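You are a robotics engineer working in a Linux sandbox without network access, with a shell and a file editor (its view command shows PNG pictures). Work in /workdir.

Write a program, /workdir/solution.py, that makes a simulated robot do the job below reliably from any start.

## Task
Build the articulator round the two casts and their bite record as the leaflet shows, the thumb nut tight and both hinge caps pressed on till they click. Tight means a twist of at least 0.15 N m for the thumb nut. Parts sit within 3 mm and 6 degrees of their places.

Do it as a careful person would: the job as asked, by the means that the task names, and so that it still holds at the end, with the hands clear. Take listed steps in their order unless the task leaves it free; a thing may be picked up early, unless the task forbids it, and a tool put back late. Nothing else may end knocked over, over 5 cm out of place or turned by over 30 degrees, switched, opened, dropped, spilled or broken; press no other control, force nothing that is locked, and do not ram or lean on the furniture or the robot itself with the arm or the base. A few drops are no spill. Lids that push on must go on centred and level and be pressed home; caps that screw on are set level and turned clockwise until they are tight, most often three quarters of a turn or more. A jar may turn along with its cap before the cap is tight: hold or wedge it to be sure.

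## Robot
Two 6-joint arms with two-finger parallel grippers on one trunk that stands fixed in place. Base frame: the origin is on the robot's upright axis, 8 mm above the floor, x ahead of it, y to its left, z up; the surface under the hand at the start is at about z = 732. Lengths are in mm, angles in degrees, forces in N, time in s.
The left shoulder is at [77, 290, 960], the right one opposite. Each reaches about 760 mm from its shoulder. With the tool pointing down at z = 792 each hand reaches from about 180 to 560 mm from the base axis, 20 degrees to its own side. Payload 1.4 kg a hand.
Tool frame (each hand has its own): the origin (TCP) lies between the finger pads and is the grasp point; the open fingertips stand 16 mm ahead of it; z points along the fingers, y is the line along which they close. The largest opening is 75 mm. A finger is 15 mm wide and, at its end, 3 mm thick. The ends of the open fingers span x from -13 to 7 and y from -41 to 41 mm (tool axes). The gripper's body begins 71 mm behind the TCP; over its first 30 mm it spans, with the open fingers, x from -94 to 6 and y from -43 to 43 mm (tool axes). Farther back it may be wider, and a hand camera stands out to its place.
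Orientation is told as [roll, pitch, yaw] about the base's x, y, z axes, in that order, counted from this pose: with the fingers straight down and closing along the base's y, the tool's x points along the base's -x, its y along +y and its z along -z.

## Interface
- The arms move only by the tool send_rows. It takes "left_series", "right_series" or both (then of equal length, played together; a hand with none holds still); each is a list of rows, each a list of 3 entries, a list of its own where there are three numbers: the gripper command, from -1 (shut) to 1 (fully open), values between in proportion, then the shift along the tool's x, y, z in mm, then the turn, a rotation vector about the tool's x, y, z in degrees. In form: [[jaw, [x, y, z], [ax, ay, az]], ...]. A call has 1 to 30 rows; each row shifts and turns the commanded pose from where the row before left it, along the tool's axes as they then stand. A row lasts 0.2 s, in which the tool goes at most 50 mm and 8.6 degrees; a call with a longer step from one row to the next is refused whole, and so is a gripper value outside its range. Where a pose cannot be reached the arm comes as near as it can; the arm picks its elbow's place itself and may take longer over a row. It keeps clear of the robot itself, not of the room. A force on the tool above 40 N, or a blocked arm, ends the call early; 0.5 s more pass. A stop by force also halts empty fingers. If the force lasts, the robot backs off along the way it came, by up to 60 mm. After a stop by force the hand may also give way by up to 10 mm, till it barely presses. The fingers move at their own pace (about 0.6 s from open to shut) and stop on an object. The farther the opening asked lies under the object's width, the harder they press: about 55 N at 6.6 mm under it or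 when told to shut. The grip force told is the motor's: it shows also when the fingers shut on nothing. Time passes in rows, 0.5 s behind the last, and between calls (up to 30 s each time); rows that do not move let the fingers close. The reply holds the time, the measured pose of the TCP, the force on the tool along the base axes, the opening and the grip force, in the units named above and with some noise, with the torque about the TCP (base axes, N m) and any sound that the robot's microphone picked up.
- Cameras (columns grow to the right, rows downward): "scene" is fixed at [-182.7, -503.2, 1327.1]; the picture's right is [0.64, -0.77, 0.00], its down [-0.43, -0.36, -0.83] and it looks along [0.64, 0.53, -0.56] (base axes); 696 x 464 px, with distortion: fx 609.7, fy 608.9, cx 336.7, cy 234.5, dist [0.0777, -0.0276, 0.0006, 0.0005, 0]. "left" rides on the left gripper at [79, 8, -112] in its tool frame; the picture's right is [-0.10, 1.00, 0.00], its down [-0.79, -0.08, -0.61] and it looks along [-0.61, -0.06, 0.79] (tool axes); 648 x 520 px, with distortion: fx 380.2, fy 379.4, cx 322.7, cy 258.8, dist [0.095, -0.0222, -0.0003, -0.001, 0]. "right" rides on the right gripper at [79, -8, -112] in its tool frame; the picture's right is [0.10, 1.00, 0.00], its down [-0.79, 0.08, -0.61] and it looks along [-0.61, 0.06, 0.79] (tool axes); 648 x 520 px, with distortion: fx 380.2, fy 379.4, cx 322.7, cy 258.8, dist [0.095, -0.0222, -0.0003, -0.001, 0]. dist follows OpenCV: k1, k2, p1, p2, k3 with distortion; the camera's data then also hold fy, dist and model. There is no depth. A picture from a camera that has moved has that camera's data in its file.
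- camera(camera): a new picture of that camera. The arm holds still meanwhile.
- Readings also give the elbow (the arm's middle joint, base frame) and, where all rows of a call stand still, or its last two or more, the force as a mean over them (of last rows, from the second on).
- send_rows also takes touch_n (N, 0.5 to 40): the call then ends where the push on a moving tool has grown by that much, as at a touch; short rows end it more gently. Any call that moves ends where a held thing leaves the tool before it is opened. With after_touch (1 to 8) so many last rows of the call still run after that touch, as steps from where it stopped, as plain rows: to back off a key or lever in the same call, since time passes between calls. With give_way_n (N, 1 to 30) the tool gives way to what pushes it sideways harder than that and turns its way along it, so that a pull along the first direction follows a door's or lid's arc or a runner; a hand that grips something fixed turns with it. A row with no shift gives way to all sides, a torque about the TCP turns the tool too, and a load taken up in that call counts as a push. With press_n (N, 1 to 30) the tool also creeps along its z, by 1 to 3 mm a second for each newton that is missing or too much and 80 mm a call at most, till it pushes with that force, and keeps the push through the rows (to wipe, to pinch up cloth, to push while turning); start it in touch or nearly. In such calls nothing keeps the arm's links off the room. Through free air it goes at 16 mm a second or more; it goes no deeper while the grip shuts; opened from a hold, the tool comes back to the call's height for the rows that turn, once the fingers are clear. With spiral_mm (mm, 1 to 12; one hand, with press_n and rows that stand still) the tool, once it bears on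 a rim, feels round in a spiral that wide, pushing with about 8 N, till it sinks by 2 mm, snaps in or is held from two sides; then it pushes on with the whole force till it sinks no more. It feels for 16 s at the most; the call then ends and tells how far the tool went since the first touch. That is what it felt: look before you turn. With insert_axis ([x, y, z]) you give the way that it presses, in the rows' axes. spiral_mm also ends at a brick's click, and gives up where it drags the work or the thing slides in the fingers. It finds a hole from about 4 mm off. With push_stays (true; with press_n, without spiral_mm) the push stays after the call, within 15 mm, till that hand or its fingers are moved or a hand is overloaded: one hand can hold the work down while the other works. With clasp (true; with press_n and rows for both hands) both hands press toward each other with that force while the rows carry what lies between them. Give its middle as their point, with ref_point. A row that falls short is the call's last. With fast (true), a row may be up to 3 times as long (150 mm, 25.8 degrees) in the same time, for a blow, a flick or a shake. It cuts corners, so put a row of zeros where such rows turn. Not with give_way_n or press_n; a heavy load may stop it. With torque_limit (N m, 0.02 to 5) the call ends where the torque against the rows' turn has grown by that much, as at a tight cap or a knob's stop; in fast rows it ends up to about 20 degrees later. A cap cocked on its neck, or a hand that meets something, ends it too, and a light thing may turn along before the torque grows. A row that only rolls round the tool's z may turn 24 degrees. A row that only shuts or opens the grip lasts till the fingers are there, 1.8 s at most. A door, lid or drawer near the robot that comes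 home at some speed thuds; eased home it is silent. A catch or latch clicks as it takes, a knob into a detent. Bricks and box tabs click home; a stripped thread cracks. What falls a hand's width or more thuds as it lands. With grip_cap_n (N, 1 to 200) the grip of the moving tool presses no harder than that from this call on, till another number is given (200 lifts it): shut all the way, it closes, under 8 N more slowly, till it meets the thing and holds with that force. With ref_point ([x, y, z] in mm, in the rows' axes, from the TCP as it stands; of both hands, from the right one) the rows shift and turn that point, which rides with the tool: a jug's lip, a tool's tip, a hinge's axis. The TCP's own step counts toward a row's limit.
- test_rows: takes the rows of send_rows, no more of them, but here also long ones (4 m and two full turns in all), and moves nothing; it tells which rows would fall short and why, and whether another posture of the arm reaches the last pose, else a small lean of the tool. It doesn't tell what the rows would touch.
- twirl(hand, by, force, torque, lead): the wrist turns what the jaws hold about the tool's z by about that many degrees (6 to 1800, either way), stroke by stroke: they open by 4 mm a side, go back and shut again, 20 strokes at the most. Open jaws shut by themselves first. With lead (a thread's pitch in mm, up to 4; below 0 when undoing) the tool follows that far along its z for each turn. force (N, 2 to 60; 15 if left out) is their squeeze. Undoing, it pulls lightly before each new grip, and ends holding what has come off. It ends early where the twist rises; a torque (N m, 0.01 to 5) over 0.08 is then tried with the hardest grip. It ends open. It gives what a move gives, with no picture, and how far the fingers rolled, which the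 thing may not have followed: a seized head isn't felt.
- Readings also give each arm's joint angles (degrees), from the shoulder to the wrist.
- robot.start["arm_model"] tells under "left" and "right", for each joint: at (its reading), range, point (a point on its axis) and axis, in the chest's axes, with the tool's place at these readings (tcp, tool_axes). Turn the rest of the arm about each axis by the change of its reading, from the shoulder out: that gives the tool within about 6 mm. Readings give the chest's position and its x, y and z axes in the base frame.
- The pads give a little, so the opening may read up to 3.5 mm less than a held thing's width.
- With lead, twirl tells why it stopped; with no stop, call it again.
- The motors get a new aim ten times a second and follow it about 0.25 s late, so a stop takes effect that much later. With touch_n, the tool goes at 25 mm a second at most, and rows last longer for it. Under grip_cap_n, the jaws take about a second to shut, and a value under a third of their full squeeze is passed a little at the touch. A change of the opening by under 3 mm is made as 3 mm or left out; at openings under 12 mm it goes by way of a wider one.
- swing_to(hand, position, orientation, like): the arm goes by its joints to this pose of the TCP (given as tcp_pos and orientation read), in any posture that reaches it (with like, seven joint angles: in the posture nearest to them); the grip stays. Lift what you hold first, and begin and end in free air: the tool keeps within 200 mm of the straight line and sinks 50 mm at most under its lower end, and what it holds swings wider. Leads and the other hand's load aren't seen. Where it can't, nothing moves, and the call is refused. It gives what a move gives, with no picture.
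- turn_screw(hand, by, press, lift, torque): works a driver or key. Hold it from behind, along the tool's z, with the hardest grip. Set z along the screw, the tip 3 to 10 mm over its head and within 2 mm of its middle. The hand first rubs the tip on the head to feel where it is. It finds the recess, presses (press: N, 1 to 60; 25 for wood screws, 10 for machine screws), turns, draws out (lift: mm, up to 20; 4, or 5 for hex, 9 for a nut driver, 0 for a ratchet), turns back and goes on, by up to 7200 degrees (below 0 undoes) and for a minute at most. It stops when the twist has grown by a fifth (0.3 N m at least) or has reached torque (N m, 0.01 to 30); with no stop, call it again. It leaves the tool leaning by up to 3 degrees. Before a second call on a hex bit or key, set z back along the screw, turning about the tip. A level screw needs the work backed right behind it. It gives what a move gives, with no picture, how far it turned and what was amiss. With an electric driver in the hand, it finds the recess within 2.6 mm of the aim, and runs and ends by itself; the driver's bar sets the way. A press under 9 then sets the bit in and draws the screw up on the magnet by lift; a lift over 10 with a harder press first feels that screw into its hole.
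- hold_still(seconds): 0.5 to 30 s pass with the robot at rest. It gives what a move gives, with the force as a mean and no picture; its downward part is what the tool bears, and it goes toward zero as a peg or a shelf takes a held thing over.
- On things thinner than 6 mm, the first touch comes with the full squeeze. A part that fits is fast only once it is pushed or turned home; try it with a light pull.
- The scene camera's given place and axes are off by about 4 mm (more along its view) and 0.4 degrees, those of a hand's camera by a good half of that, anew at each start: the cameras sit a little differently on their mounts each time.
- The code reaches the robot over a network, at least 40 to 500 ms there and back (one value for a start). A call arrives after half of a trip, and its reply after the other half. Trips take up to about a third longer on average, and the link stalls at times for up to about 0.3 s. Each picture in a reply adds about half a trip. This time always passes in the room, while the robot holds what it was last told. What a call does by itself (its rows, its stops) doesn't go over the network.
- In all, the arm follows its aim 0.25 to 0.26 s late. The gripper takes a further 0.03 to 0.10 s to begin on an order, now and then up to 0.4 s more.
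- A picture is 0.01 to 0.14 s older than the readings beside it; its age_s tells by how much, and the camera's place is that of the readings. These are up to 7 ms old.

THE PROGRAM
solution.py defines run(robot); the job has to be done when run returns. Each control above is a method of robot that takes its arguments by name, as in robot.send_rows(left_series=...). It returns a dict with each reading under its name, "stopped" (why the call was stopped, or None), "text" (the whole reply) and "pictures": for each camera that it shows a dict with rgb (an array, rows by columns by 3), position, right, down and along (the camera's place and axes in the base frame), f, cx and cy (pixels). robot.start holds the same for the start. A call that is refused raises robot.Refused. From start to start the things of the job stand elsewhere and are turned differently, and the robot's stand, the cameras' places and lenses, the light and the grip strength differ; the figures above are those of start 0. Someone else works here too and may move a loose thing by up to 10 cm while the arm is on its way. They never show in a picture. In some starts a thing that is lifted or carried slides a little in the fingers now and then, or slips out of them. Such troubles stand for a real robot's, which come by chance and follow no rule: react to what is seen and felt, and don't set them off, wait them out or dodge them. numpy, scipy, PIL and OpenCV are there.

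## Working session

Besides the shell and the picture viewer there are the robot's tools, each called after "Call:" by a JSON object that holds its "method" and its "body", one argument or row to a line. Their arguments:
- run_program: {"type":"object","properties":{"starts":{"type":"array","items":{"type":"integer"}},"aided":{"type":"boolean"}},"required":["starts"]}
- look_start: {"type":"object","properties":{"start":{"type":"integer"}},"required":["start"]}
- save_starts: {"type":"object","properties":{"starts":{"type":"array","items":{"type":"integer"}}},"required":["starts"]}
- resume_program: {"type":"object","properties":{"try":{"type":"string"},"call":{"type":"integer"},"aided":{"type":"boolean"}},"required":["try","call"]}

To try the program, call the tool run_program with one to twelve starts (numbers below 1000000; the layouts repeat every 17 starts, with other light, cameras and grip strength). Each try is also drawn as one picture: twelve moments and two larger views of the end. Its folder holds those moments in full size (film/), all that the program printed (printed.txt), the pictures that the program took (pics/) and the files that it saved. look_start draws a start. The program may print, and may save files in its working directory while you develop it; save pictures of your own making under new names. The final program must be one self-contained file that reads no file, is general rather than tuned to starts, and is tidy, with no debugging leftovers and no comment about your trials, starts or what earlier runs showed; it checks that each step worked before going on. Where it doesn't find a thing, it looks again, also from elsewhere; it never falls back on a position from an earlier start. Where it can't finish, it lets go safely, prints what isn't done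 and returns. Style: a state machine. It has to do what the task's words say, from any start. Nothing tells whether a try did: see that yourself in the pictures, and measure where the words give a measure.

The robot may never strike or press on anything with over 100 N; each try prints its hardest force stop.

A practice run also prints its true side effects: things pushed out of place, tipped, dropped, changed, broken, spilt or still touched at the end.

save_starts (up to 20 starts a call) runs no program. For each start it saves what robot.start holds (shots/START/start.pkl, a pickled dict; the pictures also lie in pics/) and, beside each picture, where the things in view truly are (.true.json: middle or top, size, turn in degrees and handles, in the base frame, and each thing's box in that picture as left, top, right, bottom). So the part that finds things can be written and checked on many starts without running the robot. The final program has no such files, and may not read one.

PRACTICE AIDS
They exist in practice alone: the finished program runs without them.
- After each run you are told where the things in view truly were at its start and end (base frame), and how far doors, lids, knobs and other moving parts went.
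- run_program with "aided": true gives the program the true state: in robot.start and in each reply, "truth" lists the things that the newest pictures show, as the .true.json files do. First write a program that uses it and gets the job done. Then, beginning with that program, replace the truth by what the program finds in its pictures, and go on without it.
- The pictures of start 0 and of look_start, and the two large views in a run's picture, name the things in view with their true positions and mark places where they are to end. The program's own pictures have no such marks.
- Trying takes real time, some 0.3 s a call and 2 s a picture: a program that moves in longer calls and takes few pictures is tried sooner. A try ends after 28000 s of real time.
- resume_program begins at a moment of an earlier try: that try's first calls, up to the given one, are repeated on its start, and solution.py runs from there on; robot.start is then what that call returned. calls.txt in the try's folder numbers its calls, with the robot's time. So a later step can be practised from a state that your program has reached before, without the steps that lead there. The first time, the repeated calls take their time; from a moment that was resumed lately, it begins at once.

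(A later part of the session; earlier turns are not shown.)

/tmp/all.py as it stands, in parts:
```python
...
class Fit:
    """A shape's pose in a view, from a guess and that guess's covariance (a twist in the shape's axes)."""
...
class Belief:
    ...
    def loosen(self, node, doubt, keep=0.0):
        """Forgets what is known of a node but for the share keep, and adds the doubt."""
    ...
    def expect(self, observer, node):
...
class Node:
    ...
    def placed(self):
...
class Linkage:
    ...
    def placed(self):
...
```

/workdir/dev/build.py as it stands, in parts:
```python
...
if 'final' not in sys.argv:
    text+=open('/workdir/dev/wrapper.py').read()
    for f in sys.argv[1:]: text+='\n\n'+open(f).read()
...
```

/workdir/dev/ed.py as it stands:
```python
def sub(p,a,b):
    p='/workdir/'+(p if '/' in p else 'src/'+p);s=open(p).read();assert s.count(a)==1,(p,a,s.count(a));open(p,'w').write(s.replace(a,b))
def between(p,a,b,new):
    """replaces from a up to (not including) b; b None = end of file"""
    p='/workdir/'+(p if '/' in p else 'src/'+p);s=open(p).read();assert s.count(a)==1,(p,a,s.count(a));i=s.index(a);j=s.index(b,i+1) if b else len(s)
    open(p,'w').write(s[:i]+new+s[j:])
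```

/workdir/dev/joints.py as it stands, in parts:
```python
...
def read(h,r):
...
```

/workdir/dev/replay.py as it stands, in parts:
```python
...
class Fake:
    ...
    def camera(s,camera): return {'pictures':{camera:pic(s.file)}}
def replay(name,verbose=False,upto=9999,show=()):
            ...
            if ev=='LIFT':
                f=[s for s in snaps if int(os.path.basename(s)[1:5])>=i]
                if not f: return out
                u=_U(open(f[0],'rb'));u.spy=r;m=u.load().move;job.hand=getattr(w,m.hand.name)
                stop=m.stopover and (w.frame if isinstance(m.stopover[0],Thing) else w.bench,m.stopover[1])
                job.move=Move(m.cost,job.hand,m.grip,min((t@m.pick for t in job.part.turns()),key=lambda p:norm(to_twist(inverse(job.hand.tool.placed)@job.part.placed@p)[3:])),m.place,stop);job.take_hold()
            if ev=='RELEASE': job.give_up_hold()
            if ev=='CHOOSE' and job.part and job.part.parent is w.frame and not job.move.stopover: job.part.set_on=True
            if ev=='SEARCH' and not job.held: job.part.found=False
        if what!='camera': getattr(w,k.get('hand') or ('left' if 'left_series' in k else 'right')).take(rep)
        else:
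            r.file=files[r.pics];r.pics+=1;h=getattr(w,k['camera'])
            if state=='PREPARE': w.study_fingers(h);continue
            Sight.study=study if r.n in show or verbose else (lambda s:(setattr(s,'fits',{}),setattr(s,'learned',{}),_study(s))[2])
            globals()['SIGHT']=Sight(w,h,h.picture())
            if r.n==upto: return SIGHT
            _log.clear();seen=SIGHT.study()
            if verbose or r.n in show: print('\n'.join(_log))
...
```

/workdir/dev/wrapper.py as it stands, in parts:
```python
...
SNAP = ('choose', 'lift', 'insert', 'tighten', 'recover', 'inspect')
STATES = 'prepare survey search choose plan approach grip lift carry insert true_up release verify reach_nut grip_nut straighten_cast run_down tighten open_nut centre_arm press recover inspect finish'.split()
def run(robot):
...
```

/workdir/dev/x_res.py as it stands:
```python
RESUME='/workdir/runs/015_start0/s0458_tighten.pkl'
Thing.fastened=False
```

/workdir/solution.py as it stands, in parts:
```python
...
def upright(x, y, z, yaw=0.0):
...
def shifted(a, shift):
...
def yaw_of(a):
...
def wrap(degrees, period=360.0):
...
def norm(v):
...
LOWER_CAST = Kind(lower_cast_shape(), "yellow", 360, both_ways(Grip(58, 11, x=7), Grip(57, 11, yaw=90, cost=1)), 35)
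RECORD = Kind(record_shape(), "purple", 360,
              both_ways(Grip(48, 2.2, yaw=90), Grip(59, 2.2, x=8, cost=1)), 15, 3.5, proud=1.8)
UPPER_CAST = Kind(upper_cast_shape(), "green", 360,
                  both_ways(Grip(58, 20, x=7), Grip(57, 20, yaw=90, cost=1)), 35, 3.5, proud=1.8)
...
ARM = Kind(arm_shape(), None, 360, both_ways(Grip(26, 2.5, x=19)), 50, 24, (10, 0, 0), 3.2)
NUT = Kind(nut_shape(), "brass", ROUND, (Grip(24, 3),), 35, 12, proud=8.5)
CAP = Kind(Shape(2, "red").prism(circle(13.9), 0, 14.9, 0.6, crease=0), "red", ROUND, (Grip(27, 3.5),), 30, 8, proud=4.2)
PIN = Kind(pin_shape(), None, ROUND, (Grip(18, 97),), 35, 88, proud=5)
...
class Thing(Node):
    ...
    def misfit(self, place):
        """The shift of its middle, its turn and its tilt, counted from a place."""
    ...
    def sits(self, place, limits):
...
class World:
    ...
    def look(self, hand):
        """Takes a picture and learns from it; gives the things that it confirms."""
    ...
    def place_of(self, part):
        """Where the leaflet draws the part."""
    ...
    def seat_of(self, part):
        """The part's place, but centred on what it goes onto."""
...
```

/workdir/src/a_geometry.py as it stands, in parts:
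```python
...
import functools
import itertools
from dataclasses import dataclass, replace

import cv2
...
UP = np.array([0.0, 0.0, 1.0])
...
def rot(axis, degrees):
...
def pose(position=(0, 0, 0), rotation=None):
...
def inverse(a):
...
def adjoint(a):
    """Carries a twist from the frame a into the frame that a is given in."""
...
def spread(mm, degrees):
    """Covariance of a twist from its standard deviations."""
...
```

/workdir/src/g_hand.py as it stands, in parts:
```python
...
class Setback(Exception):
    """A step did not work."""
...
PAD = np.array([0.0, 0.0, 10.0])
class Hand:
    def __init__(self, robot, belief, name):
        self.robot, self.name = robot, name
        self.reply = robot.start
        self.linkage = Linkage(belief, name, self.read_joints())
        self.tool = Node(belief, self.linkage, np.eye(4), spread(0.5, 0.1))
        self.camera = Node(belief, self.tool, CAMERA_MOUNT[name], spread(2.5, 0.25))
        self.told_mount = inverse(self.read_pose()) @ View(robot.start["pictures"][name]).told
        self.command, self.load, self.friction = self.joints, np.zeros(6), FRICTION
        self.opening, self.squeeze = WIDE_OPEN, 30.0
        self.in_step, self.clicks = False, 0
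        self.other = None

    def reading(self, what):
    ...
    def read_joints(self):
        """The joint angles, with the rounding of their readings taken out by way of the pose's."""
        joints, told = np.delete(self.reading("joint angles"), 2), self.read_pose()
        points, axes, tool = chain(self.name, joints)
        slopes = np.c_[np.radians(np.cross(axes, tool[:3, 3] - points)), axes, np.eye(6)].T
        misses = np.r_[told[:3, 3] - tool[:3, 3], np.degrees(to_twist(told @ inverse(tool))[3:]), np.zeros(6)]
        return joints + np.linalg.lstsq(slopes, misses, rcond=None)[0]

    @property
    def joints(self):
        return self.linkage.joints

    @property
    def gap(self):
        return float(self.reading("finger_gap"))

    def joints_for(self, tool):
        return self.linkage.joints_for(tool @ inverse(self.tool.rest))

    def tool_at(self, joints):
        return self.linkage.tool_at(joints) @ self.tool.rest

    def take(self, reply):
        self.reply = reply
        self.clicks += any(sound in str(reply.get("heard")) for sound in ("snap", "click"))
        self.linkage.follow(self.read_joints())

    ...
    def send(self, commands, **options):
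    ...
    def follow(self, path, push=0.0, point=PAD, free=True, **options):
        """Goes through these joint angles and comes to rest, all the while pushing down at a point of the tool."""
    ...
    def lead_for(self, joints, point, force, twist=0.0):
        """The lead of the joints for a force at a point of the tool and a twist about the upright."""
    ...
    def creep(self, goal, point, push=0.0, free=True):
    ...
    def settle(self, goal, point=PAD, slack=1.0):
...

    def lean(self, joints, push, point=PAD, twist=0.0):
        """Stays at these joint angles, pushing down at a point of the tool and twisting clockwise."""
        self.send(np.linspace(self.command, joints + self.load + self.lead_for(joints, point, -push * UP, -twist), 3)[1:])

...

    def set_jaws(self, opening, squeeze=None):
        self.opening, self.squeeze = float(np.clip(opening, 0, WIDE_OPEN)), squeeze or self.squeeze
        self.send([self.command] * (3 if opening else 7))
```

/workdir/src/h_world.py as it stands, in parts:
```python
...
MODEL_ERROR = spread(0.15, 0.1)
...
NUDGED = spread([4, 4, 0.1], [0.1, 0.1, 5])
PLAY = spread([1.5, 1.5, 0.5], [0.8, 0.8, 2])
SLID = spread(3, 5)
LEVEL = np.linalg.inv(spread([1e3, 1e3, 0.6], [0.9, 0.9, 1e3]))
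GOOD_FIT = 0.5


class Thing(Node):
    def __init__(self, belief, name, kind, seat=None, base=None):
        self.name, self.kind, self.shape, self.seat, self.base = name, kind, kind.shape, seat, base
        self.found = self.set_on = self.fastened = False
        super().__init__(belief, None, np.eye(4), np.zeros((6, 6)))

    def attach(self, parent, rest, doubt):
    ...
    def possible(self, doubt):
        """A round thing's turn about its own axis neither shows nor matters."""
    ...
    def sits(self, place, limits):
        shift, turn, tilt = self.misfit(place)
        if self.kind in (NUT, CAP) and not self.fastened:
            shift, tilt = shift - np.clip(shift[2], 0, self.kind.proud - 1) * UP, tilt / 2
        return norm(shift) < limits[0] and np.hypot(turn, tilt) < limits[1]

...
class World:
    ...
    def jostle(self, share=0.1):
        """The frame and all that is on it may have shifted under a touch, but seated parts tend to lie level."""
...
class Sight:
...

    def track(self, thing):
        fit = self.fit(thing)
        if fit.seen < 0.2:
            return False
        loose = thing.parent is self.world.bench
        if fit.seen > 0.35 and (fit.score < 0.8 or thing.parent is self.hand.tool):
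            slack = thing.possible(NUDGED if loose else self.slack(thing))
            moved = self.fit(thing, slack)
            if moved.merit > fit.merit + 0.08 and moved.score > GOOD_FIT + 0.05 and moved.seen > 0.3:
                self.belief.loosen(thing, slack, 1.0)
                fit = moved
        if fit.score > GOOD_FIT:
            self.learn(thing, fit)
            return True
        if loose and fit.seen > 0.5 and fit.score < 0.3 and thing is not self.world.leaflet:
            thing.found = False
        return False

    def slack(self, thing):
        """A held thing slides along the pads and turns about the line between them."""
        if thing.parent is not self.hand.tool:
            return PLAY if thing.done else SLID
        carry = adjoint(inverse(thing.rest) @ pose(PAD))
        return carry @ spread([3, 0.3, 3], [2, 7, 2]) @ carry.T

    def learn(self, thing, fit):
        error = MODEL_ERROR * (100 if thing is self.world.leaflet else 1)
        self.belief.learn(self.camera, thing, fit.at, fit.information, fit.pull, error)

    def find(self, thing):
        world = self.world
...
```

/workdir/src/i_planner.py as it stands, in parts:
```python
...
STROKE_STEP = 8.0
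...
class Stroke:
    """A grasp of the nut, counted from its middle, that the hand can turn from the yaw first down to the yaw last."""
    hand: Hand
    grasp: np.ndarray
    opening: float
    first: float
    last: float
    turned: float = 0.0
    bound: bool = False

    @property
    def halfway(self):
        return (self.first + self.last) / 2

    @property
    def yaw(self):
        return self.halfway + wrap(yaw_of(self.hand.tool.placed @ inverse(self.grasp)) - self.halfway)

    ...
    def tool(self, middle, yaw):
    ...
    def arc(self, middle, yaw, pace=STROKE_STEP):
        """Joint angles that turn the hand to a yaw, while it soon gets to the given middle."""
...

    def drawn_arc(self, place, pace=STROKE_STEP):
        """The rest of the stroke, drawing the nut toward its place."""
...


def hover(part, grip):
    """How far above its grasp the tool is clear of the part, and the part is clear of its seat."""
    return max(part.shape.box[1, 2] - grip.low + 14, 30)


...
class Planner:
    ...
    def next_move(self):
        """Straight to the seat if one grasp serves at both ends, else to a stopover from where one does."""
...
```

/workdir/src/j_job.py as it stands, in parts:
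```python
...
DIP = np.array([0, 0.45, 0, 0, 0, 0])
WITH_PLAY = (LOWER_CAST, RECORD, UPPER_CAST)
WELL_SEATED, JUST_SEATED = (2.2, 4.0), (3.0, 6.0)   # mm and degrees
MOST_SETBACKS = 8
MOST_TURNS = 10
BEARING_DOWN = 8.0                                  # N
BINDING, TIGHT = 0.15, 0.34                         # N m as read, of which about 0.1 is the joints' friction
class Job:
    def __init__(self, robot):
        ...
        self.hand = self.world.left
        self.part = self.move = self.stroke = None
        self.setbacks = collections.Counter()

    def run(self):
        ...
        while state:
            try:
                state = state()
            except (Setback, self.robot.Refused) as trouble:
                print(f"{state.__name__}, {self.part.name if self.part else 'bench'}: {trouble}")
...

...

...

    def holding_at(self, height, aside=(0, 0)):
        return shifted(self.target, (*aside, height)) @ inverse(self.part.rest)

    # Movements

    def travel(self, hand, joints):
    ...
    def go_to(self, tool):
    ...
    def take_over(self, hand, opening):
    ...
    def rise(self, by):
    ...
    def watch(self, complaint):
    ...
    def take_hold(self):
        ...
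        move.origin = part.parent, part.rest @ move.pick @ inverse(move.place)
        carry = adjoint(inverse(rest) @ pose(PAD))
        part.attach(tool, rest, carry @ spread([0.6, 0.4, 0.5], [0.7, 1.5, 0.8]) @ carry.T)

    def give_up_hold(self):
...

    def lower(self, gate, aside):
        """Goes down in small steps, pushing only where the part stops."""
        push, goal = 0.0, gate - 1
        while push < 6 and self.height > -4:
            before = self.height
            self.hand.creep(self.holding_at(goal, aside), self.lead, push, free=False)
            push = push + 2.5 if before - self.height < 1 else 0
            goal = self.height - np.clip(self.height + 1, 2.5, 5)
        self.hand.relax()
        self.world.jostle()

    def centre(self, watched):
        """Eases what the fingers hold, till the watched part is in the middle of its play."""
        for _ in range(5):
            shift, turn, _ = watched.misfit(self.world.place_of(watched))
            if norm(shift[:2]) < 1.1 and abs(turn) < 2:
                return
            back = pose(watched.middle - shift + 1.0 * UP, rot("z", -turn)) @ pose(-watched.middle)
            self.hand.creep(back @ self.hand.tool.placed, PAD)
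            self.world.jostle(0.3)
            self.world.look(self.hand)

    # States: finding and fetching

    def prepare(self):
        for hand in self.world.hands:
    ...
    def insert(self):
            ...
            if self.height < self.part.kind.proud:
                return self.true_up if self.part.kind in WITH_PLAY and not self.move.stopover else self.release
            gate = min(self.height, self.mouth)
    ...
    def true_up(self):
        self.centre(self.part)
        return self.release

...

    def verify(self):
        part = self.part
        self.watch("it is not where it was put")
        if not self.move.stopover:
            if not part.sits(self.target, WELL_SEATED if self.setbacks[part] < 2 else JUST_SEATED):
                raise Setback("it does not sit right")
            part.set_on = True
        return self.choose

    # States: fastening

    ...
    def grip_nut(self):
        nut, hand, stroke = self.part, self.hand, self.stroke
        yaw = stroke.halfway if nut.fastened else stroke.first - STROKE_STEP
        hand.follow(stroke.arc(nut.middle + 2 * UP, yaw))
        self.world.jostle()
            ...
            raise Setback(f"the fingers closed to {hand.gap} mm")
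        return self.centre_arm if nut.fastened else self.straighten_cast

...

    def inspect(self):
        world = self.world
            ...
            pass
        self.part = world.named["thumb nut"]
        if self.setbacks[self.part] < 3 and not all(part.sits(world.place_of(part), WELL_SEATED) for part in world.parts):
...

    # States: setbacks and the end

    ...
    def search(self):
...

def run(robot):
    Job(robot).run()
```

View /tmp/m.png

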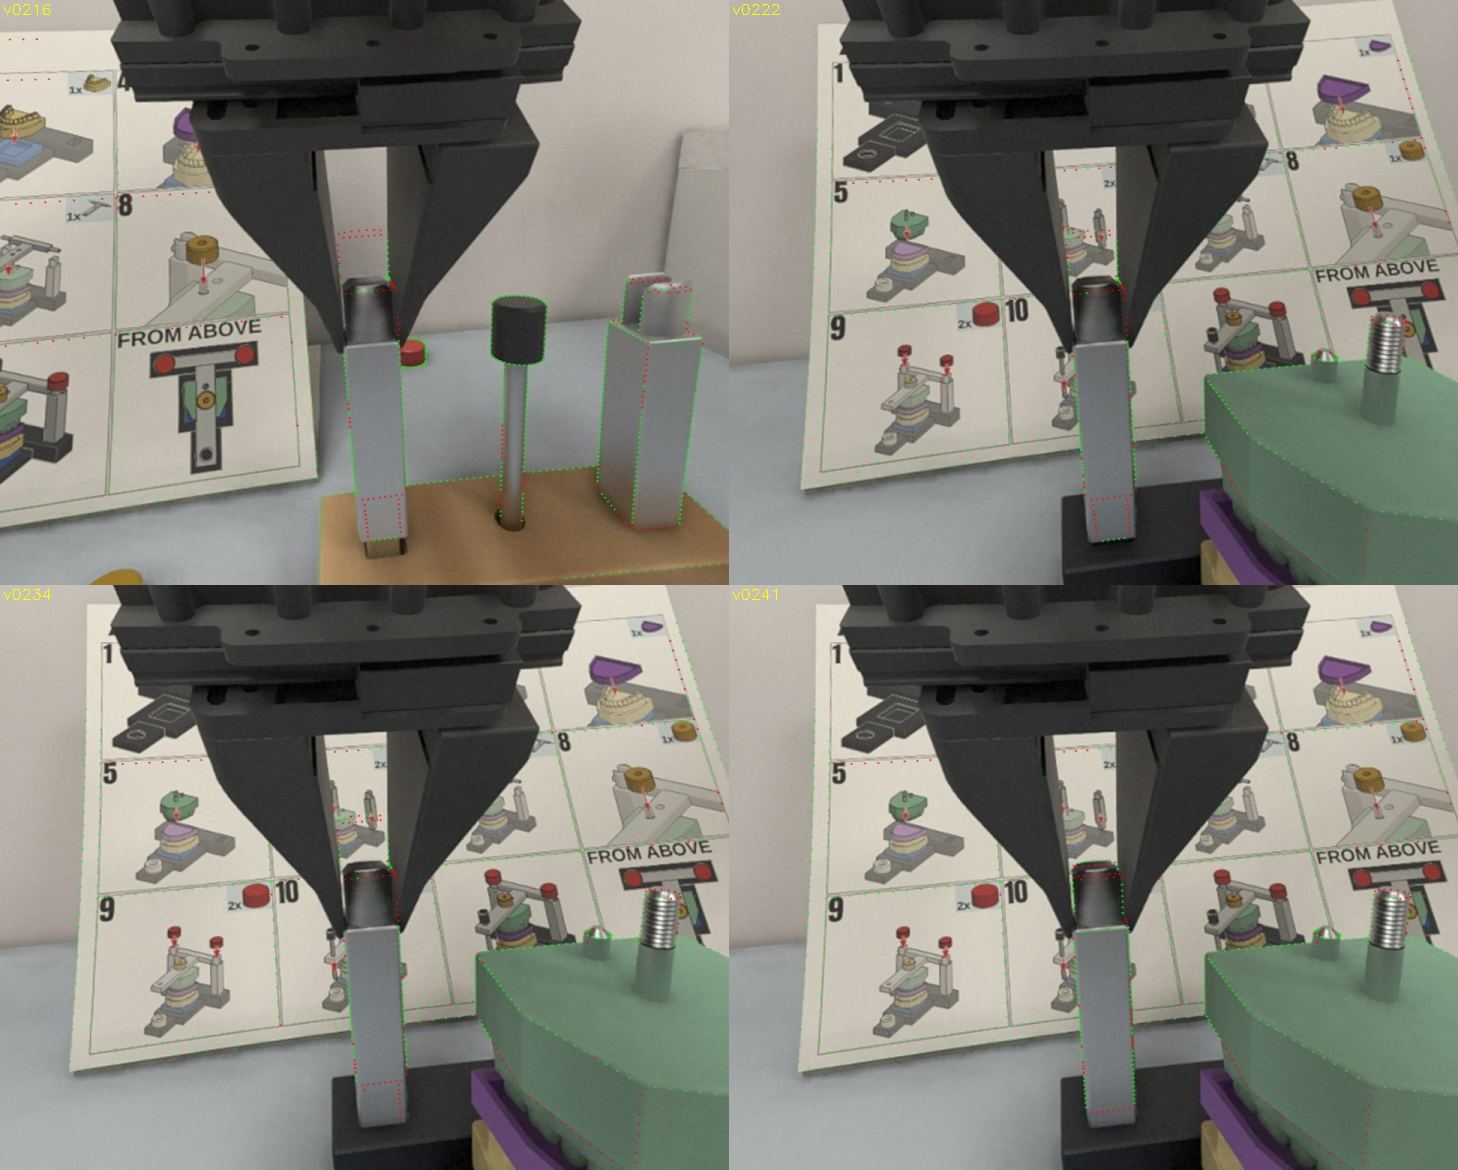

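```bash
cd /workdir && cp -r src bak/src_b && cd dev && python3 - <<'E'
from ed import *
# sounds
sub('g_hand.py',"self.in_step, self.clicks = False, 0","self.in_step, self.sounds = False, []")
sub('g_hand.py','''        self.clicks += any(sound in str(reply.get("heard")) for sound in ("snap", "click"))
''','''        self.sounds += re.findall("snap|click|pop", str(reply.get("heard")))
''')
sub('a_geometry.py',"import itertools\n","import itertools\nimport re\n")
# tracking of held parts
between('h_world.py',"    def track(self, thing):","    def learn(self, thing, fit):",'''    def track(self, thing):
        fit = self.fit(thing)
        if fit.seen < 0.2:
            return False
        loose, held = thing.parent is self.world.bench, thing.parent is self.hand.tool
        if fit.seen > 0.35 and (fit.score < 0.8 or held):
            slack = thing.possible(in_fingers(thing.rest, SLIDING) if held else NUDGED if loose else PLAY if thing.done else SLID)
            moved = self.fit_slidden(thing, slack) if held else self.fit(thing, slack)
            if moved.merit > fit.merit + 0.08 and moved.score > GOOD_FIT + 0.05 and moved.seen > 0.3:
                self.belief.loosen(thing, slack, 1.0)
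                fit = moved
        if fit.score > GOOD_FIT:
            self.learn(thing, fit)
            return True
        if loose and fit.seen > 0.5 and fit.score < 0.3 and thing is not self.world.leaflet:
            thing.found = False
        return False

    def fit_slidden(self, thing, slack):
        """A held thing slides down along the pads and turns about the line between them."""
        expected, doubt = self.belief.expect(self.camera, thing)
        screens, down = self.screens(thing, expected), self.hand.tool.placed[2, :3] * [-1, 0, -1]
        guesses = [inverse(self.camera.rest) @ pose(PAD, rot("y", turn)) @ pose(slide * down - PAD) @ thing.rest
                   for turn in (-36, -27, -19, -12, -7, -3, 0, 3, 7, 12, 19, 27, 36) for slide in range(-4, 21, 4)]
        starts = [start for _, start in search(self.view, thing.shape, guesses, screens, 8, thing.kind.colour, 4)]
        fits = [Fit(self.view, thing.shape, expected, doubt + slack + MODEL_ERROR, screens, 6, start)
                for start in starts + [expected]]
        return max(fits, key=lambda fit: fit.merit)

''')
sub('h_world.py',"SLID = spread(3, 5)\n","SLID = spread(3, 5)\nSLIDING = spread([6, 0.3, 7], [1.5, 9, 1.5])\n")
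sub('h_world.py','''GOOD_FIT = 0.5

''','''GOOD_FIT = 0.5


def in_fingers(rest, doubt):
    """A doubt about the pads, in the axes of the thing that they hold."""
    carry = adjoint(inverse(rest) @ pose(PAD))
    return carry @ doubt @ carry.T

''')
sub('h_world.py',"shift, tilt = shift - np.clip(shift[2], 0, self.kind.proud - 1) * UP, tilt / 2","shift, tilt = (shift - np.clip(shift[2], 0, self.kind.proud - 1) * UP) * [0.45, 0.45, 1], tilt / 2")
sub('j_job.py','''        carry = adjoint(inverse(rest) @ pose(PAD))
        part.attach(tool, rest, carry @ spread([0.6, 0.4, 0.5], [0.7, 1.5, 0.8]) @ carry.T)
''','''        part.attach(tool, rest, in_fingers(rest, spread([0.6, 0.4, 0.5], [0.7, 1.5, 0.8])))
''')
E
cd .. && python3 - <<'E'
import re
s=open('/workdir/dev/replay.py').read()
s=s.replace("            if ev=='SEARCH' and not job.held: job.part.found=False\n","            if ev=='SEARCH' and not job.held and job.part.parent: w.belief.loosen(job.part,job.part.possible(SLID),1.0)\n            if ev in('GRIP_NUT','STRAIGHTEN_CAST','CENTRE_ARM','TRUE_UP','PRESS'): w.jostle(.5)\n")
s=s.replace("def run(robot)","def run(robot)")
open('/workdir/dev/replay.py','w').write(s)
E
(python3 dev/replay.py runs/021_start11 upto=246 show=216,220,222,234,241,244 | cut -c1-150 > /tmp/a.txt &  python3 dev/replay.py runs/021_start10 upto=173 show=155,167,169,172 | cut -c1-150 > /tmp/b.txt; wait); cat /tmp/a.txt /tmp/b.txt
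```

```text
  look #216 p56 l 0.9s llea 80/23, ssta 95/33, lpos 83/85, rpos 79/90, lcap 99/59, ipin 84/85
      surprise left post [  0.65  -0.27 -17.66  -0.15  -1.08   0.46]
      to target [  19.87 -293.94   10.98    0.9    -0.41    0.8 ]
  look #220 p57 l 0.7s llea 91/47, ucas 80/52, lpos 80/86
      surprise left post [-0.2   0.01 -0.07  0.02  0.35 -0.04]
      to target [-0.62 -0.1  17.8   0.35 -0.35 -0.16]
  look #222 p58 l 0.9s llea 91/43, ucas 65/58, lpos 73/83
      surprise left post [-0.12  0.02 -0.05  0.02  0.17  0.02]
      to target [ 0.12  0.7   2.12  0.47 -0.58 -0.37]
  look #234 p59 l 1.0s llea 91/43, ucas 61/58, lpos 73/83
      surprise left post [-0.09  0.   -0.02  0.01  0.11 -0.  ]
      to target [ 0.92  0.54 -0.65  0.46 -0.44 -0.31]
  look #241 p60 l 0.9s llea 92/43, ucas 64/58, lpos 73/83
      surprise left post [-0.08  0.   -0.02  0.    0.09 -0.  ]
      to target [ 1.06  0.52 -0.73  0.46 -0.37 -0.3 ]
  look #244 p61 l 0.4s llea 88/62, ucas 82/27, lpos 81/50
      surprise left post [ 0.27  0.39  1.58 -0.19  0.11  0.58]
held 13 mean [ 0.16 -0.33  0.06 -0.2  -0.02] rms [0.38 0.41 0.56 0.38 0.66] unconfirmed 0
seated 64 mean [-0.36 -0.39  0.48 -0.23  0.38] rms [0.49 0.52 0.65 0.44 0.47] unconfirmed 0
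  look #155 p40 l 0.6s ffra 95/63, mpla 96/47, lcas 95/51, brec 96/94, ucas 54/44
      surprise frame [-0.01 -0.06  0.05 -0.03  0.    0.03]
      surprise bite record [-0.01 -0.    0.06  0.04  0.03  0.04]
      to target [-0.15 -1.26  5.29 -0.01 -0.18  0.33]
  look #167 p41 l 0.6s ffra 96/62, mpla 96/47, lcas 95/54, brec 97/92, ucas 51/42
      surprise frame [-0.32 -0.41  0.04 -0.07  0.04 -0.02]
      surprise bite record [-2.01  0.02 10.35  0.03 25.12  0.07]
      to target [ 0.57 -0.5   8.35  0.4  24.38  0.5 ]
  look #169 p42 l 0.6s ffra 95/61, mpla 91/47, lcas 95/55, brec 97/92, ucas 53/42
      surprise frame [-0.29  0.19  0.2   0.02  0.02  0.01]
      surprise bite record [ 0.    0.    0.    0.01  0.03 -0.  ]
      to target [-0.45 -0.15  9.    0.35 24.5   0.48]
  look #172 p43 l 0.7s ffra 96/68, mpla 90/47, lcas 93/53, brec 82/100, ucas 65/58, aarm 67/26
      surprise frame [ 0.21 -0.54 -0.01 -0.07 -0.04 -0.02]
      surprise bite record [-0.88  0.02 -2.69 -0.75 -8.45 -2.03]
held 8 mean [-0.31  0.09  0.96  0.28 -0.09] rms [0.37 0.38 1.07 0.37 0.47] unconfirmed 0
seated 22 mean [-0.34  0.19  1.39  0.36  1.18] rms [0.37 0.39 1.88 0.49 3.47] unconfirmed 0
021_start10 172 bite record False True [-0.   0.6  6.7 -0.4 16.1]
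```

```bash
cd /workdir/dev && python3 - <<'E'
from ed import *
J='j_job.py'
sub(J,"WITH_PLAY = (LOWER_CAST, RECORD, UPPER_CAST)","WITH_PLAY = (LOWER_CAST, RECORD, UPPER_CAST, ARM, NUT, CAP)")
sub(J,"MOST_TURNS = 10\n","MOST_TURNS, MOST_RETIGHTENINGS = 10, 3\n")
sub(J,"                state = state()\n","                self.listen()\n                state = state()\n")
sub(J,'''    def holding_at(self''','''    @property
    def skew(self):
        """How far the upper cast is turned against the arm."""
        return wrap(yaw_of(self.world.named["upper cast"].placed) - yaw_of(self.world.named["arm"].placed))

    def holding_at(self''')
sub(J,'''    # Movements
''','''    def listen(self):
        """A cap clicks as it goes home, and pops as it comes off."""
        caps = [part for part in self.world.parts if part.kind is CAP]
        while self.hand.sounds:
            clicked = self.hand.sounds.pop(0) != "pop"
            if self.part in caps:
                self.part.fastened = clicked
            elif not clicked:
                for cap in caps:
                    cap.fastened = False

    def accept(self):
        part = self.part
        limits = WELL_SEATED if self.setbacks[part] < 2 else JUST_SEATED
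        part.set_on = part.parent is self.world.frame and (part.fastened or part.sits(self.world.seat_of(part), limits))

    # Movements
''')
between(J,"    def lower(self, gate, aside):","    # States: finding",'''    def lower(self, gate, aside):
        """Goes down in steps, the smallest where the part may meet something, and pushes only where it stops."""
        push, goal = 0.0, gate - 1
        while push < 6 and self.height > -4 and not self.part.fastened:
            before = self.height
            self.hand.creep(self.holding_at(goal, aside), self.lead, push, free=False)
            self.listen()
            push = push + 2.5 if before - self.height < 1 else 0
            goal = self.height - (5 if self.part.kind.proud + 2 < self.height < self.mouth - 4 else 2.5)
        self.hand.relax()
        self.world.jostle()

    def centre(self, watched, yaw=0.0):
        """Eases what the fingers hold, till the watched part is in the middle of its play."""
        for _ in range(5):
            shift, turn, _ = watched.misfit(self.world.place_of(watched) @ upright(0, 0, 0, yaw))
            if norm(shift[:2]) < 1.1 and abs(turn) < min(2, 100 / watched.shape.radius):
                return
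            lift = np.clip(1 - shift[2], 0, 1.5)
            back = pose(watched.middle - shift * [1, 1, 0] + lift * UP, rot("z", -turn)) @ pose(-watched.middle)
            self.hand.creep(back @ self.hand.tool.placed, PAD, free=False)
            self.world.jostle(0.3)
            self.world.look(self.hand)

''')
sub(J,"return self.true_up if self.part.kind in WITH_PLAY and not self.move.stopover else self.release","return self.release if self.move.stopover or self.part.fastened else self.true_up")
sub(J,'''        self.centre(self.part)
        return self.release''','''        if self.part.kind in WITH_PLAY:
            self.centre(self.part)
        return self.release''')
between(J,"    def verify(self):","    # States: fastening",'''    def verify(self):
        self.world.jostle(0.5)
        self.watch("it is not where it was put")
        self.accept()
        if not (self.part.set_on or self.move.stopover):
            raise Setback("it does not sit right")
        return self.choose

''')
sub(J,"stroke.first - STROKE_STEP\n","stroke.first - 2 * STROKE_STEP\n")
between(J,"        return self.centre_arm if nut.fastened else self.straighten_cast","    def inspect(self):",'''        if not nut.fastened:
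            return self.straighten_cast
        return self.slacken if abs(self.skew) > 2.8 and stroke.retightened < MOST_RETIGHTENINGS else self.centre_arm

    def straighten_cast(self):
        """As long as nothing bears down on it, the upper cast turns along with the nut."""
        stroke = self.stroke
        middle = stroke.middle
        for lift in (1, 2, 3):
            self.world.jostle(0.5)
            self.world.look(self.hand)
            if -0.5 < self.skew < 3:
                break
            self.hand.follow(stroke.arc(middle + lift * UP, stroke.yaw + 1.3 * (1.5 - self.skew)), free=False)
        return self.tighten

    def tighten(self):
        """Turns on step by step, reading the twist, till the stroke ends or the nut stands against the full twist."""
        nut, hand, stroke = self.part, self.hand, self.stroke
        path = np.array([hand.joints] + stroke.drawn_arc(self.world.place_of(nut)))
        ways = np.tanh((path[np.minimum(np.arange(len(path)) + 8, len(path) - 1)] - np.roll(path, 1, 0)) / 0.02)
        at, twist, firm = 0, 0.0, 0
        hand.lean([hand.joints], BEARING_DOWN)
        while at < len(path) - 1 and not nut.fastened:
            steps = (7, 14, 20) if twist < BINDING else (3,) if twist < TIGHT else (1,)
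            stops = np.unique(np.minimum(at + np.array(steps), len(path) - 1))
            hand.squeeze = nut.kind.squeeze if twist < BINDING else 60
            hand.lean(path[stops] + hand.friction * ways[stops], BEARING_DOWN, twist=max(twist - 0.1, 0))
            at, twist = stops[-1], hand.reading("torque")[2]
            firm = firm + (3 if twist > TIGHT else 1) if twist > TIGHT - 0.07 else 0
            nut.fastened = firm >= 6
        return self.open_nut

    def open_nut(self):
        self.hand.relax()
        self.hand.set_jaws(self.stroke.opening)
        self.stroke.turned += max(self.stroke.first - self.stroke.yaw, 90)
        if self.stroke.turned > MOST_TURNS * 360 and not self.part.fastened:
            self.part.set_on = False
            raise Setback("it does not get tight")
        return self.grip_nut

    def slacken(self):
        """Undoes the nut just enough for the upper cast to come free of the arm."""
        stroke = self.stroke
        self.part.fastened = False
        stroke.retightened += 1
        self.hand.follow(stroke.arc(stroke.middle + 0.5 * UP, stroke.yaw + 30), free=False)
        self.world.jostle()
        return self.straighten_cast

    def centre_arm(self):
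        """The tight nut is a handle for the arm and the upper cast."""
        self.world.jostle(0.5)
        self.world.look(self.hand)
        self.centre(self.world.named["arm"], -self.skew / 6)
        self.hand.relax()
        self.hand.set_jaws(self.stroke.opening)
        self.rise(24)
        self.world.jostle()
        self.watch("it is not on the stud")
        return self.choose

    def press(self):
        """Presses the cap with the shut fingers' tips, harder and harder till it clicks."""
        def touching(above):
            return shifted(attitude, cap.middle + (cap.shape.middle[2] + above) * UP) @ pose(-tip)

        self.move = move = Planner(self.world, self.part).next_move()
        cap, hand = self.part, move.hand
        attitude = pose(rotation=(self.world.seat_of(cap) @ move.place)[:3, :3])
        tip = np.array([5.5 * np.tanh(-8 * attitude[2, 0]), 0, 15.5])
        self.take_over(hand, move.opening)
        self.go_to(touching(16))
        self.watch("it is not on its post")
        hand.set_jaws(0, 30)
        hand.settle(touching(5), tip, slack=1.5)
        for above in (1, -1.5):
            hand.creep(touching(above), tip, free=False)
        for force in range(6, 36, 4):
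            hand.lean([hand.joints], force, tip)
            self.listen()
            if cap.fastened:
                break
        hand.relax()
        self.rise(20)
        hand.set_jaws(move.opening)
        return self.check_cap

    def check_cap(self):
        """A cap that gives no click when pressed again, but stands no higher than its seat, has clicked unheard."""
        cap = self.part
        self.world.jostle(0.5)
        self.world.belief.loosen(cap, spread([0, 0, 1.5], 0), 1.0)
        self.watch("it is not on its post")
        self.silent_presses[cap] += not cap.fastened
        if not cap.fastened and self.silent_presses[cap] % 2 == 0:
            cap.fastened = cap.set_on = cap.misfit(self.world.seat_of(cap))[0][2] < 1.3
        if not cap.fastened:
            raise Setback("it did not click")
        return self.choose

''')
sub(J,"        self.setbacks = collections.Counter()","        self.setbacks, self.silent_presses = collections.Counter(), collections.Counter()")
between(J,"        self.part = world.named[\"thumb nut\"]","    # States: setbacks",'''        hung_on_arm = [part for part in world.parts if part.kind in (UPPER_CAST, ARM, NUT, CAP, PIN)]
        self.inspections += 1
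        if self.inspections > 3 or all(part.sits(world.place_of(part), WELL_SEATED) for part in hung_on_arm):
            return self.finish
        self.part = world.named["thumb nut"]
        return self.reach_nut

''')
sub(J,"        self.part = self.move = self.stroke = None\n","        self.part = self.move = self.stroke = None\n        self.retightenings = self.inspections = 0\n")
sub(J,"stroke.retightened < MOST","self.retightenings < MOST")
sub(J,"        stroke.retightened += 1","        self.retightenings += 1")
between('g_hand.py',"    def lean(self","    def set_jaws",'''    def lean(self, path, push, point=PAD, twist=0.0):
        """Aims at these joint angles in turn, pushing down at a point of the tool and twisting clockwise."""
        commands = [joints + self.load + self.lead_for(joints, point, -push * UP, -twist) for joints in path]
        self.send(commands if len(commands) > 1 else [(self.command + commands[0]) / 2, commands[0]])

    def relax(self):
        self.lean([self.joints], 0.0)

''')
sub('i_planner.py',"    bound: bool = False\n","")
between('i_planner.py',"    def drawn_arc(","def hover(",'''    def drawn_arc(self, place):
        """The rest of the stroke, degree by degree, drawing the nut toward its place."""
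        draw = np.clip(2 * (place[:3, 3] - self.middle), -3, 3) * [1, 1, 0]
        return self.arc(self.middle + draw - 0.5 * UP, self.last, 1.0)


''')
sub('dev/wrapper.py',"straighten_cast run_down tighten open_nut centre_arm press recover","straighten_cast slacken tighten open_nut centre_arm press check_cap put_down recover")
E
cd .. && echo "RESUME='/workdir/runs/021_start8/s0415_choose.pkl'
_r=Job.run
def _run(s):
    for k,v in dict(retightenings=0,inspections=0,silent_presses=collections.Counter()).items(): s.__dict__.setdefault(k,v)
    for h in s.world.hands: h.sounds=[]
    _r(s)
Job.run=_run" > dev/x_res.py && python3 dev/build.py dev/x_res.py && python3 -c "import ast;ast.parse(open('solution.py').read())" && sed -n '413,417p' runs/021_start8/calls.txt | cut -c1-100
```

```text
2190 lines
413 789.5 s send_rows
414 792.1 s send_rows
415 792.2 s camera
416 794.4 s send_rows
417 796.0 s send_rows
```

Call:
{"method": "resume_program", "body": {
  "try": "021_start8",
  "call": 415,
  "aided": true
}}

```text
start 8: the program ran to its end; ended at 1843 s after 605 calls; force stops 0; side effects: none; picture: runs/022_start8/film.png
truly, at the start (base frame, mm): incisal table middle [398.0, 266.0, 757.0], turned 53.0 degrees; mounting plate middle [397.0, 349.0, 756.0], turned 108.0 degrees; yellow lower cast middle [338.0, 187.0, 765.0], turned -36.0 degrees; bite record middle [525.0, 318.0, 751.0], turned 69.0 degrees; green upper cast middle [543.0, 157.0, 776.0], turned -101.0 degrees; fork post middle [591.0, -234.0, 813.0], turned -107.0 degrees; fork post middle [562.0, -329.0, 813.0], turned -107.0 degrees; articulator arm middle [375.0, -198.0, 752.0], turned -61.0 degrees; incisal pin middle [577.0, -283.0, 808.0], turned -107.0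 degrees; hinge cap middle [517.0, -425.0, 753.0], turned -4.0 degrees; hinge cap middle [503.0, -286.0, 753.0], turned -94.0 degrees; thumb nut middle [525.0, -85.0, 753.0], turned 85.0 degrees; articulator frame middle [471.0, 34.0, 760.0], turned -94.0 degrees; disinfectant spray bottle middle [546.0, -623.0, 1028.0], turned -94.0 degrees; disinfectant spray bottle trigger middle [548.0, -592.0, 1096.0], turned to -0.0 degrees (shut 0.0, open 20.0); post stand middle [576.0, -281.0, 761.0], turned -107.0 degrees
truly, at the end (base frame, mm): incisal table middle [409.0, 39.0, 767.0], turned 19.0 degrees; mounting plate middle [481.0, 34.0, 766.0], turned 85.0 degrees; yellow lower cast middle [480.0, 34.0, 788.0], turned -97.0 degrees; bite record middle [477.0, 34.0, 810.0], turned -95.0 degrees; green upper cast middle [479.0, 34.0, 841.0], turned -94.0 degrees; fork post middle [541.0, 84.0, 811.0], turned -94.0 degrees; fork post middle [533.0, -25.0, 811.0], turned -94.0 degrees; articulator arm middle [470.0, 35.0, 854.0], turned -94.0 degrees; incisal pin middle [409.0, 40.0, 828.0], turned -49.0 degrees; hinge cap middle [533.0, -25.0, 868.0], turned 73.0 degrees; hinge cap middle [541.0, 84.0, 868.0], turned -46.0 degrees; thumb nut middle [479.0, 34.0, 867.0], turned 41.0 degrees; disinfectant spray bottle trigger middle [548.0, -592.0, 1096.0], turned to -0.0 degrees (shut 0.0, open 20.0); disinfectant spray bottle middle [546.0, -623.0, 1028.0], turned -94.0 degrees; model tongue middle [499.0, 529.0, 767.0], turned -94.0 degrees; model molar middle [428.0, 626.0, 775.0], turned -94.0 degrees
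truly, parts that move: disinfectant spray bottle trigger turns from 0 (shut) to 20 (open) degrees: -0 at the start, -0 to -0 on the way, -0 at the end
verify, incisal pin: it does not sit right
calls 1020 pics 110 clock 1843 cpu 106
```

```bash
cd /workdir; python3 dev/truth.py end runs/022_start8 && python3 dev/nut.py runs/022_start8; sed -n '/^PLAN incisal pin/,/^RECOVER/p' runs/022_start8/log.txt | grep -v 'follow\|surprise frame' | awk '/^RECOVER/{exit} {print}' | sed 's/dq \[[^]]*\]//' | cut -c1-170 | tail -42
```

```text
022_start8 tab 0,1,0 | pla 1,1,0 y-1 | low 0,1,-1 y-3 | rec -1,0,0 y-1 | upp -1,1,-1 | Lpos 0,0,0 | Rpos 0,0,0 | arm 0,1,0 | nut -1,1,0 | Lcap 0,0,-1 | Rcap 0,0,-1 | pin 0,2,-1
022_start8 | h5.9 0/0 0/0 step | h5.2 -1/-0 -2/-0 0/1 0/1 step | h4.8 -0/0 -1/0 -1/-0 1/1 step | h4.2 0/0 -0/0 -0/1 2/1 step | h3.8 0/0 -0/0 -1/0 2/1 step | h3.5 1/1 -0/0 step | h3.4 -1/1 -2/1 0/2 1/2 step | h3.0 -0/1 -2/0 1/1 step | h2.3 0/1 -0/1 -1/0 0/2 step | h1.8 0/1 1/1 step | h1.6 -0/0 -1/-0 0/1 3/1 step | h1.2 2/1 1/1 step | h0.8 0/1 -1/0 1/1 step | h0.4 0/0 -1/0 0/1 step | h-0.2 -0/1 -1/0 -1/0 2/1 step | h-0.3 0/1 -0/1 -0/1 2/1 step | h-1.1 1/1 0/1 step T-4,17,23,26,28,37,38 | h-0.7 -4/-1 slack 1/2 1/1 step T16,21,22,20,17,4,34,44,48 | h-0.7 -1/-1 centre -2/-1 -1/-0 -1/-0 -1/-0 -1/-0 -1/-0 -1/-0
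    creep #914 [-2.8 -2.7 -5.  -0.5  0.3  0.1] -> [-2.9 -2.9 -0.7 -0.6  0.4  0.1]  F [ 0.5  1.5 -0.9] push 0.0 h 78.85
    creep #915 [-2.9 -2.9 -5.  -0.6  0.4  0.1] -> [-2.6 -1.6 -1.7 -0.4  0.4  0.2]  F [-0.2 -0.1 -1.1] push 0.0 h 75.58
    creep #916 [-2.6 -1.6 -5.  -0.4  0.4  0.2] -> [-2.6 -2.5 -1.2 -0.6  0.4  0.1]  F [0.9 0.6 0.3] push 0.0 h 71.80
    creep #917 [-2.6 -2.5 -5.  -0.6  0.4  0.1] -> [-1.7 -1.7 -0.4 -0.2  0.   0.1]  F [ 0.2 -0.7 -0.2] push 0.0 h 67.23
    creep #918 [-1.7 -1.7 -5.  -0.2  0.   0.1] -> [-2.2 -1.5 -0.7 -0.3  0.2  0.1]  F [1.  0.8 0.8] push 0.0 h 62.91
    creep #919 [-2.2 -1.5 -5.  -0.3  0.2  0.1] -> [-2.  -1.3 -0.7 -0.3  0.2  0.2]  F [-0.4 -0.1 -1.5] push 0.0 h 58.60
    creep #920 [-2.  -1.3 -5.  -0.3  0.2  0.2] -> [-1.8 -1.2 -1.  -0.3  0.3  0.2]  F [ 0.4 -0.6 -1. ] push 0.0 h 54.58
    creep #921 [-1.8 -1.2 -5.  -0.3  0.3  0.2] -> [-2.  -1.3 -1.  -0.4  0.3  0.2]  F [-2.2 -0.9 -1.9] push 0.0 h 50.60
    creep #922 [-2.  -1.3 -5.  -0.4  0.3  0.2] -> [-1.5 -0.9 -3.1 -0.2  0.2  0.2]  F [ 0.  -0.9 -0.9] push 0.0 h 48.66
    creep #923 [-1.5 -0.9 -5.  -0.2  0.2  0.2] -> [-1.8 -1.1 -1.8 -0.4  0.3  0.2]  F [ 0.   0.8 -0.3] push 0.0 h 45.44
    creep #924 [-1.8 -1.1 -5.  -0.4  0.3  0.2] -> [-1.4 -0.9 -2.8 -0.2  0.1  0.2]  F [ 0.  -0.4 -0.1] push 0.0 h 43.21
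    creep #925 [-1.4 -0.9 -5.  -0.2  0.1  0.2] -> [-1.3 -0.9 -1.1 -0.3  0.2  0.2]  F [0.3 0.9 0. ] push 0.0 h 39.28
    creep #926 [-1.3 -0.9 -5.  -0.3  0.2  0.2] -> [-1.  -0.6 -2.5 -0.1 -0.   0.2]  F [-0.3  0.  -0.2] push 0.0 h 36.78
    creep #927 [-1.  -0.6 -5.  -0.1 -0.   0.2] -> [-1.3 -0.9 -2.1 -0.3  0.2  0.2]  F [1.3 0.5 0.4] push 0.0 h 33.89
    creep #928 [-1.3 -0.9 -5.  -0.3  0.2  0.2] -> [-1.2 -0.8 -1.5 -0.3  0.2  0.2]  F [0.7 0.3 0.2] push 0.0 h 30.40
    creep #929 [-1.2 -0.8 -5.  -0.3  0.2  0.2] -> [-0.8 -0.5 -2.2 -0.1 -0.   0.2]  F [ 0.  -0.4 -0.9] push 0.0 h 27.60
    creep #930 [-0.8 -0.5 -5.  -0.1 -0.   0.2] -> [-1.  -0.7 -0.6 -0.3  0.2  0.2]  F [0.2 0.1 0. ] push 0.0 h 23.20
    creep #931 [-1.  -0.7 -5.  -0.3  0.2  0.2] -> [-0.5 -0.2 -1.3 -0.1 -0.1  0.2]  F [-0.3  1.1  0.3] push 0.0 h 19.52
    creep #932 [-0.5 -0.2 -5.  -0.1 -0.1  0.2] -> [-1.6 -1.2 -0.4 -0.5  0.3  0.2]  F [-0.3  0.1 -0.3] push 0.0 h 14.93
    creep #933 [-1.6 -1.2 -5.  -0.5  0.3  0.2] -> [-0.9 -0.6 -2.2 -0.2  0.1  0.2]  F [-0.9 -0.9  0. ] push 0.0 h 12.15
    creep #934 [-0.9 -0.6 -5.  -0.2  0.1  0.2] -> [-1.5 -1.2 -2.  -0.2  0.   0.2]  F [-0.6 -0.6 -0.4] push 0.0 h 9.12
    creep #935 [-1.5 -1.2 -5.  -0.2  0.   0.2] -> [-1.6 -1.3 -2.7 -0.3  0.2  0.2]  F [ 1.2  0.6 -0.3] push 0.0 h 6.84
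    creep #936 [-1.6 -1.3 -2.5 -0.3  0.2  0.2] -> [-0.8 -0.5 -1.9 -0.2 -0.   0.2]  F [-1.3 -0.6 -1.2] push 0.0 h 6.20
    creep #937 [-0.8 -0.5 -2.5 -0.2 -0.   0.2] -> [-0.   0.8  1.   0.2 -0.3  0.3]  F [-0.4 -0.6  0.5] push 2.5 h 2.72
    creep #938 [-0.   0.8 -2.5  0.2 -0.3  0.3] -> [-0.8 -1.5 -1.  -0.3 -0.   0.2]  F [1.7 1.4 0.2] push 0.0 h 1.23
    creep #939 [-0.8 -1.5 -2.5 -0.3 -0.   0.2] -> [-0.7 -1.4 -1.1 -0.2 -0.1  0.2]  F [-0.5  0.  -0.9] push 0.0 h -0.17
    creep #940 [-0.7 -1.4 -2.5 -0.2 -0.1  0.2] -> [-1.2 -1.9 -2.3 -0.3 -0.   0.2]  F [-0.1  1.1  2. ] push 0.0 h -0.32
    creep #941 [-1.2 -1.9 -2.5 -0.3 -0.   0.2] -> [-1.  -1.7 -2.2 -0.3 -0.1  0.2]  F [-0.6  0.   3. ] push 2.5 h -0.64
    creep #942 [-1.  -1.7 -2.5 -0.3 -0.1  0.2] -> [-1.4 -1.  -1.2 -0.3  0.2  0.2]  F [-1.1  0.1  5.5] push 5.0 h -1.91
    creep #943 [-1.4 -1.  -2.5 -0.3  0.2  0.2] -> [-1.9 -1.5 -3.  -0.4  0.3  0.2]  F [-1.  -2.2  1.6] push 0.0 h -1.45
    creep #944 [-1.9 -1.5 -2.5 -0.4  0.3  0.2] -> [-1.8 -1.3 -2.4 -0.4  0.2  0.2]  F [-2.5 -2.8  2.5] push 2.5 h -1.51
    creep #945 [-1.8 -1.3 -2.5 -0.4  0.2  0.2] -> [-1.7 -1.3 -2.4 -0.4  0.2  0.2]  F [-1.3 -0.9  5.8] push 5.0 h -1.57
  look #947 p97 r 1.0s ffra 79/32, itab 97/41, mpla 96/54, lcas 97/75, brec 98/52, !ucas 41/48, rpos 86/78, aarm 83/63, tnut 95/73, lcap 92/65, rcap 95/63, ipin 86/68
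      surprise incisal pin [-0.11 -0.06  0.03 -0.01  0.02 -0.  ]
      to target [ 3.39  2.55 -0.71  0.61 -0.23  0.76]
TRUE_UP incisal pin #947 t=1692 cpu=93
RELEASE incisal pin #947 t=1692 cpu=93
    jaws #948 (34.0,) 33.60 0.1 F [-1.2  0.3  0. ]
VERIFY incisal pin #949 t=1697 cpu=93
  look #950 p98 r 1.2s llea 86/32, lcas 94/34, brec 96/45, !ucas 49/58, rpos 87/67, aarm 78/68, tnut 90/100, lcap 93/75, rcap 96/81, ipin 97/56
      surprise incisal pin [-0.83  0.41  0.1   0.63 -0.42  0.08]
  SETBACK Setback('it does not sit right')
```

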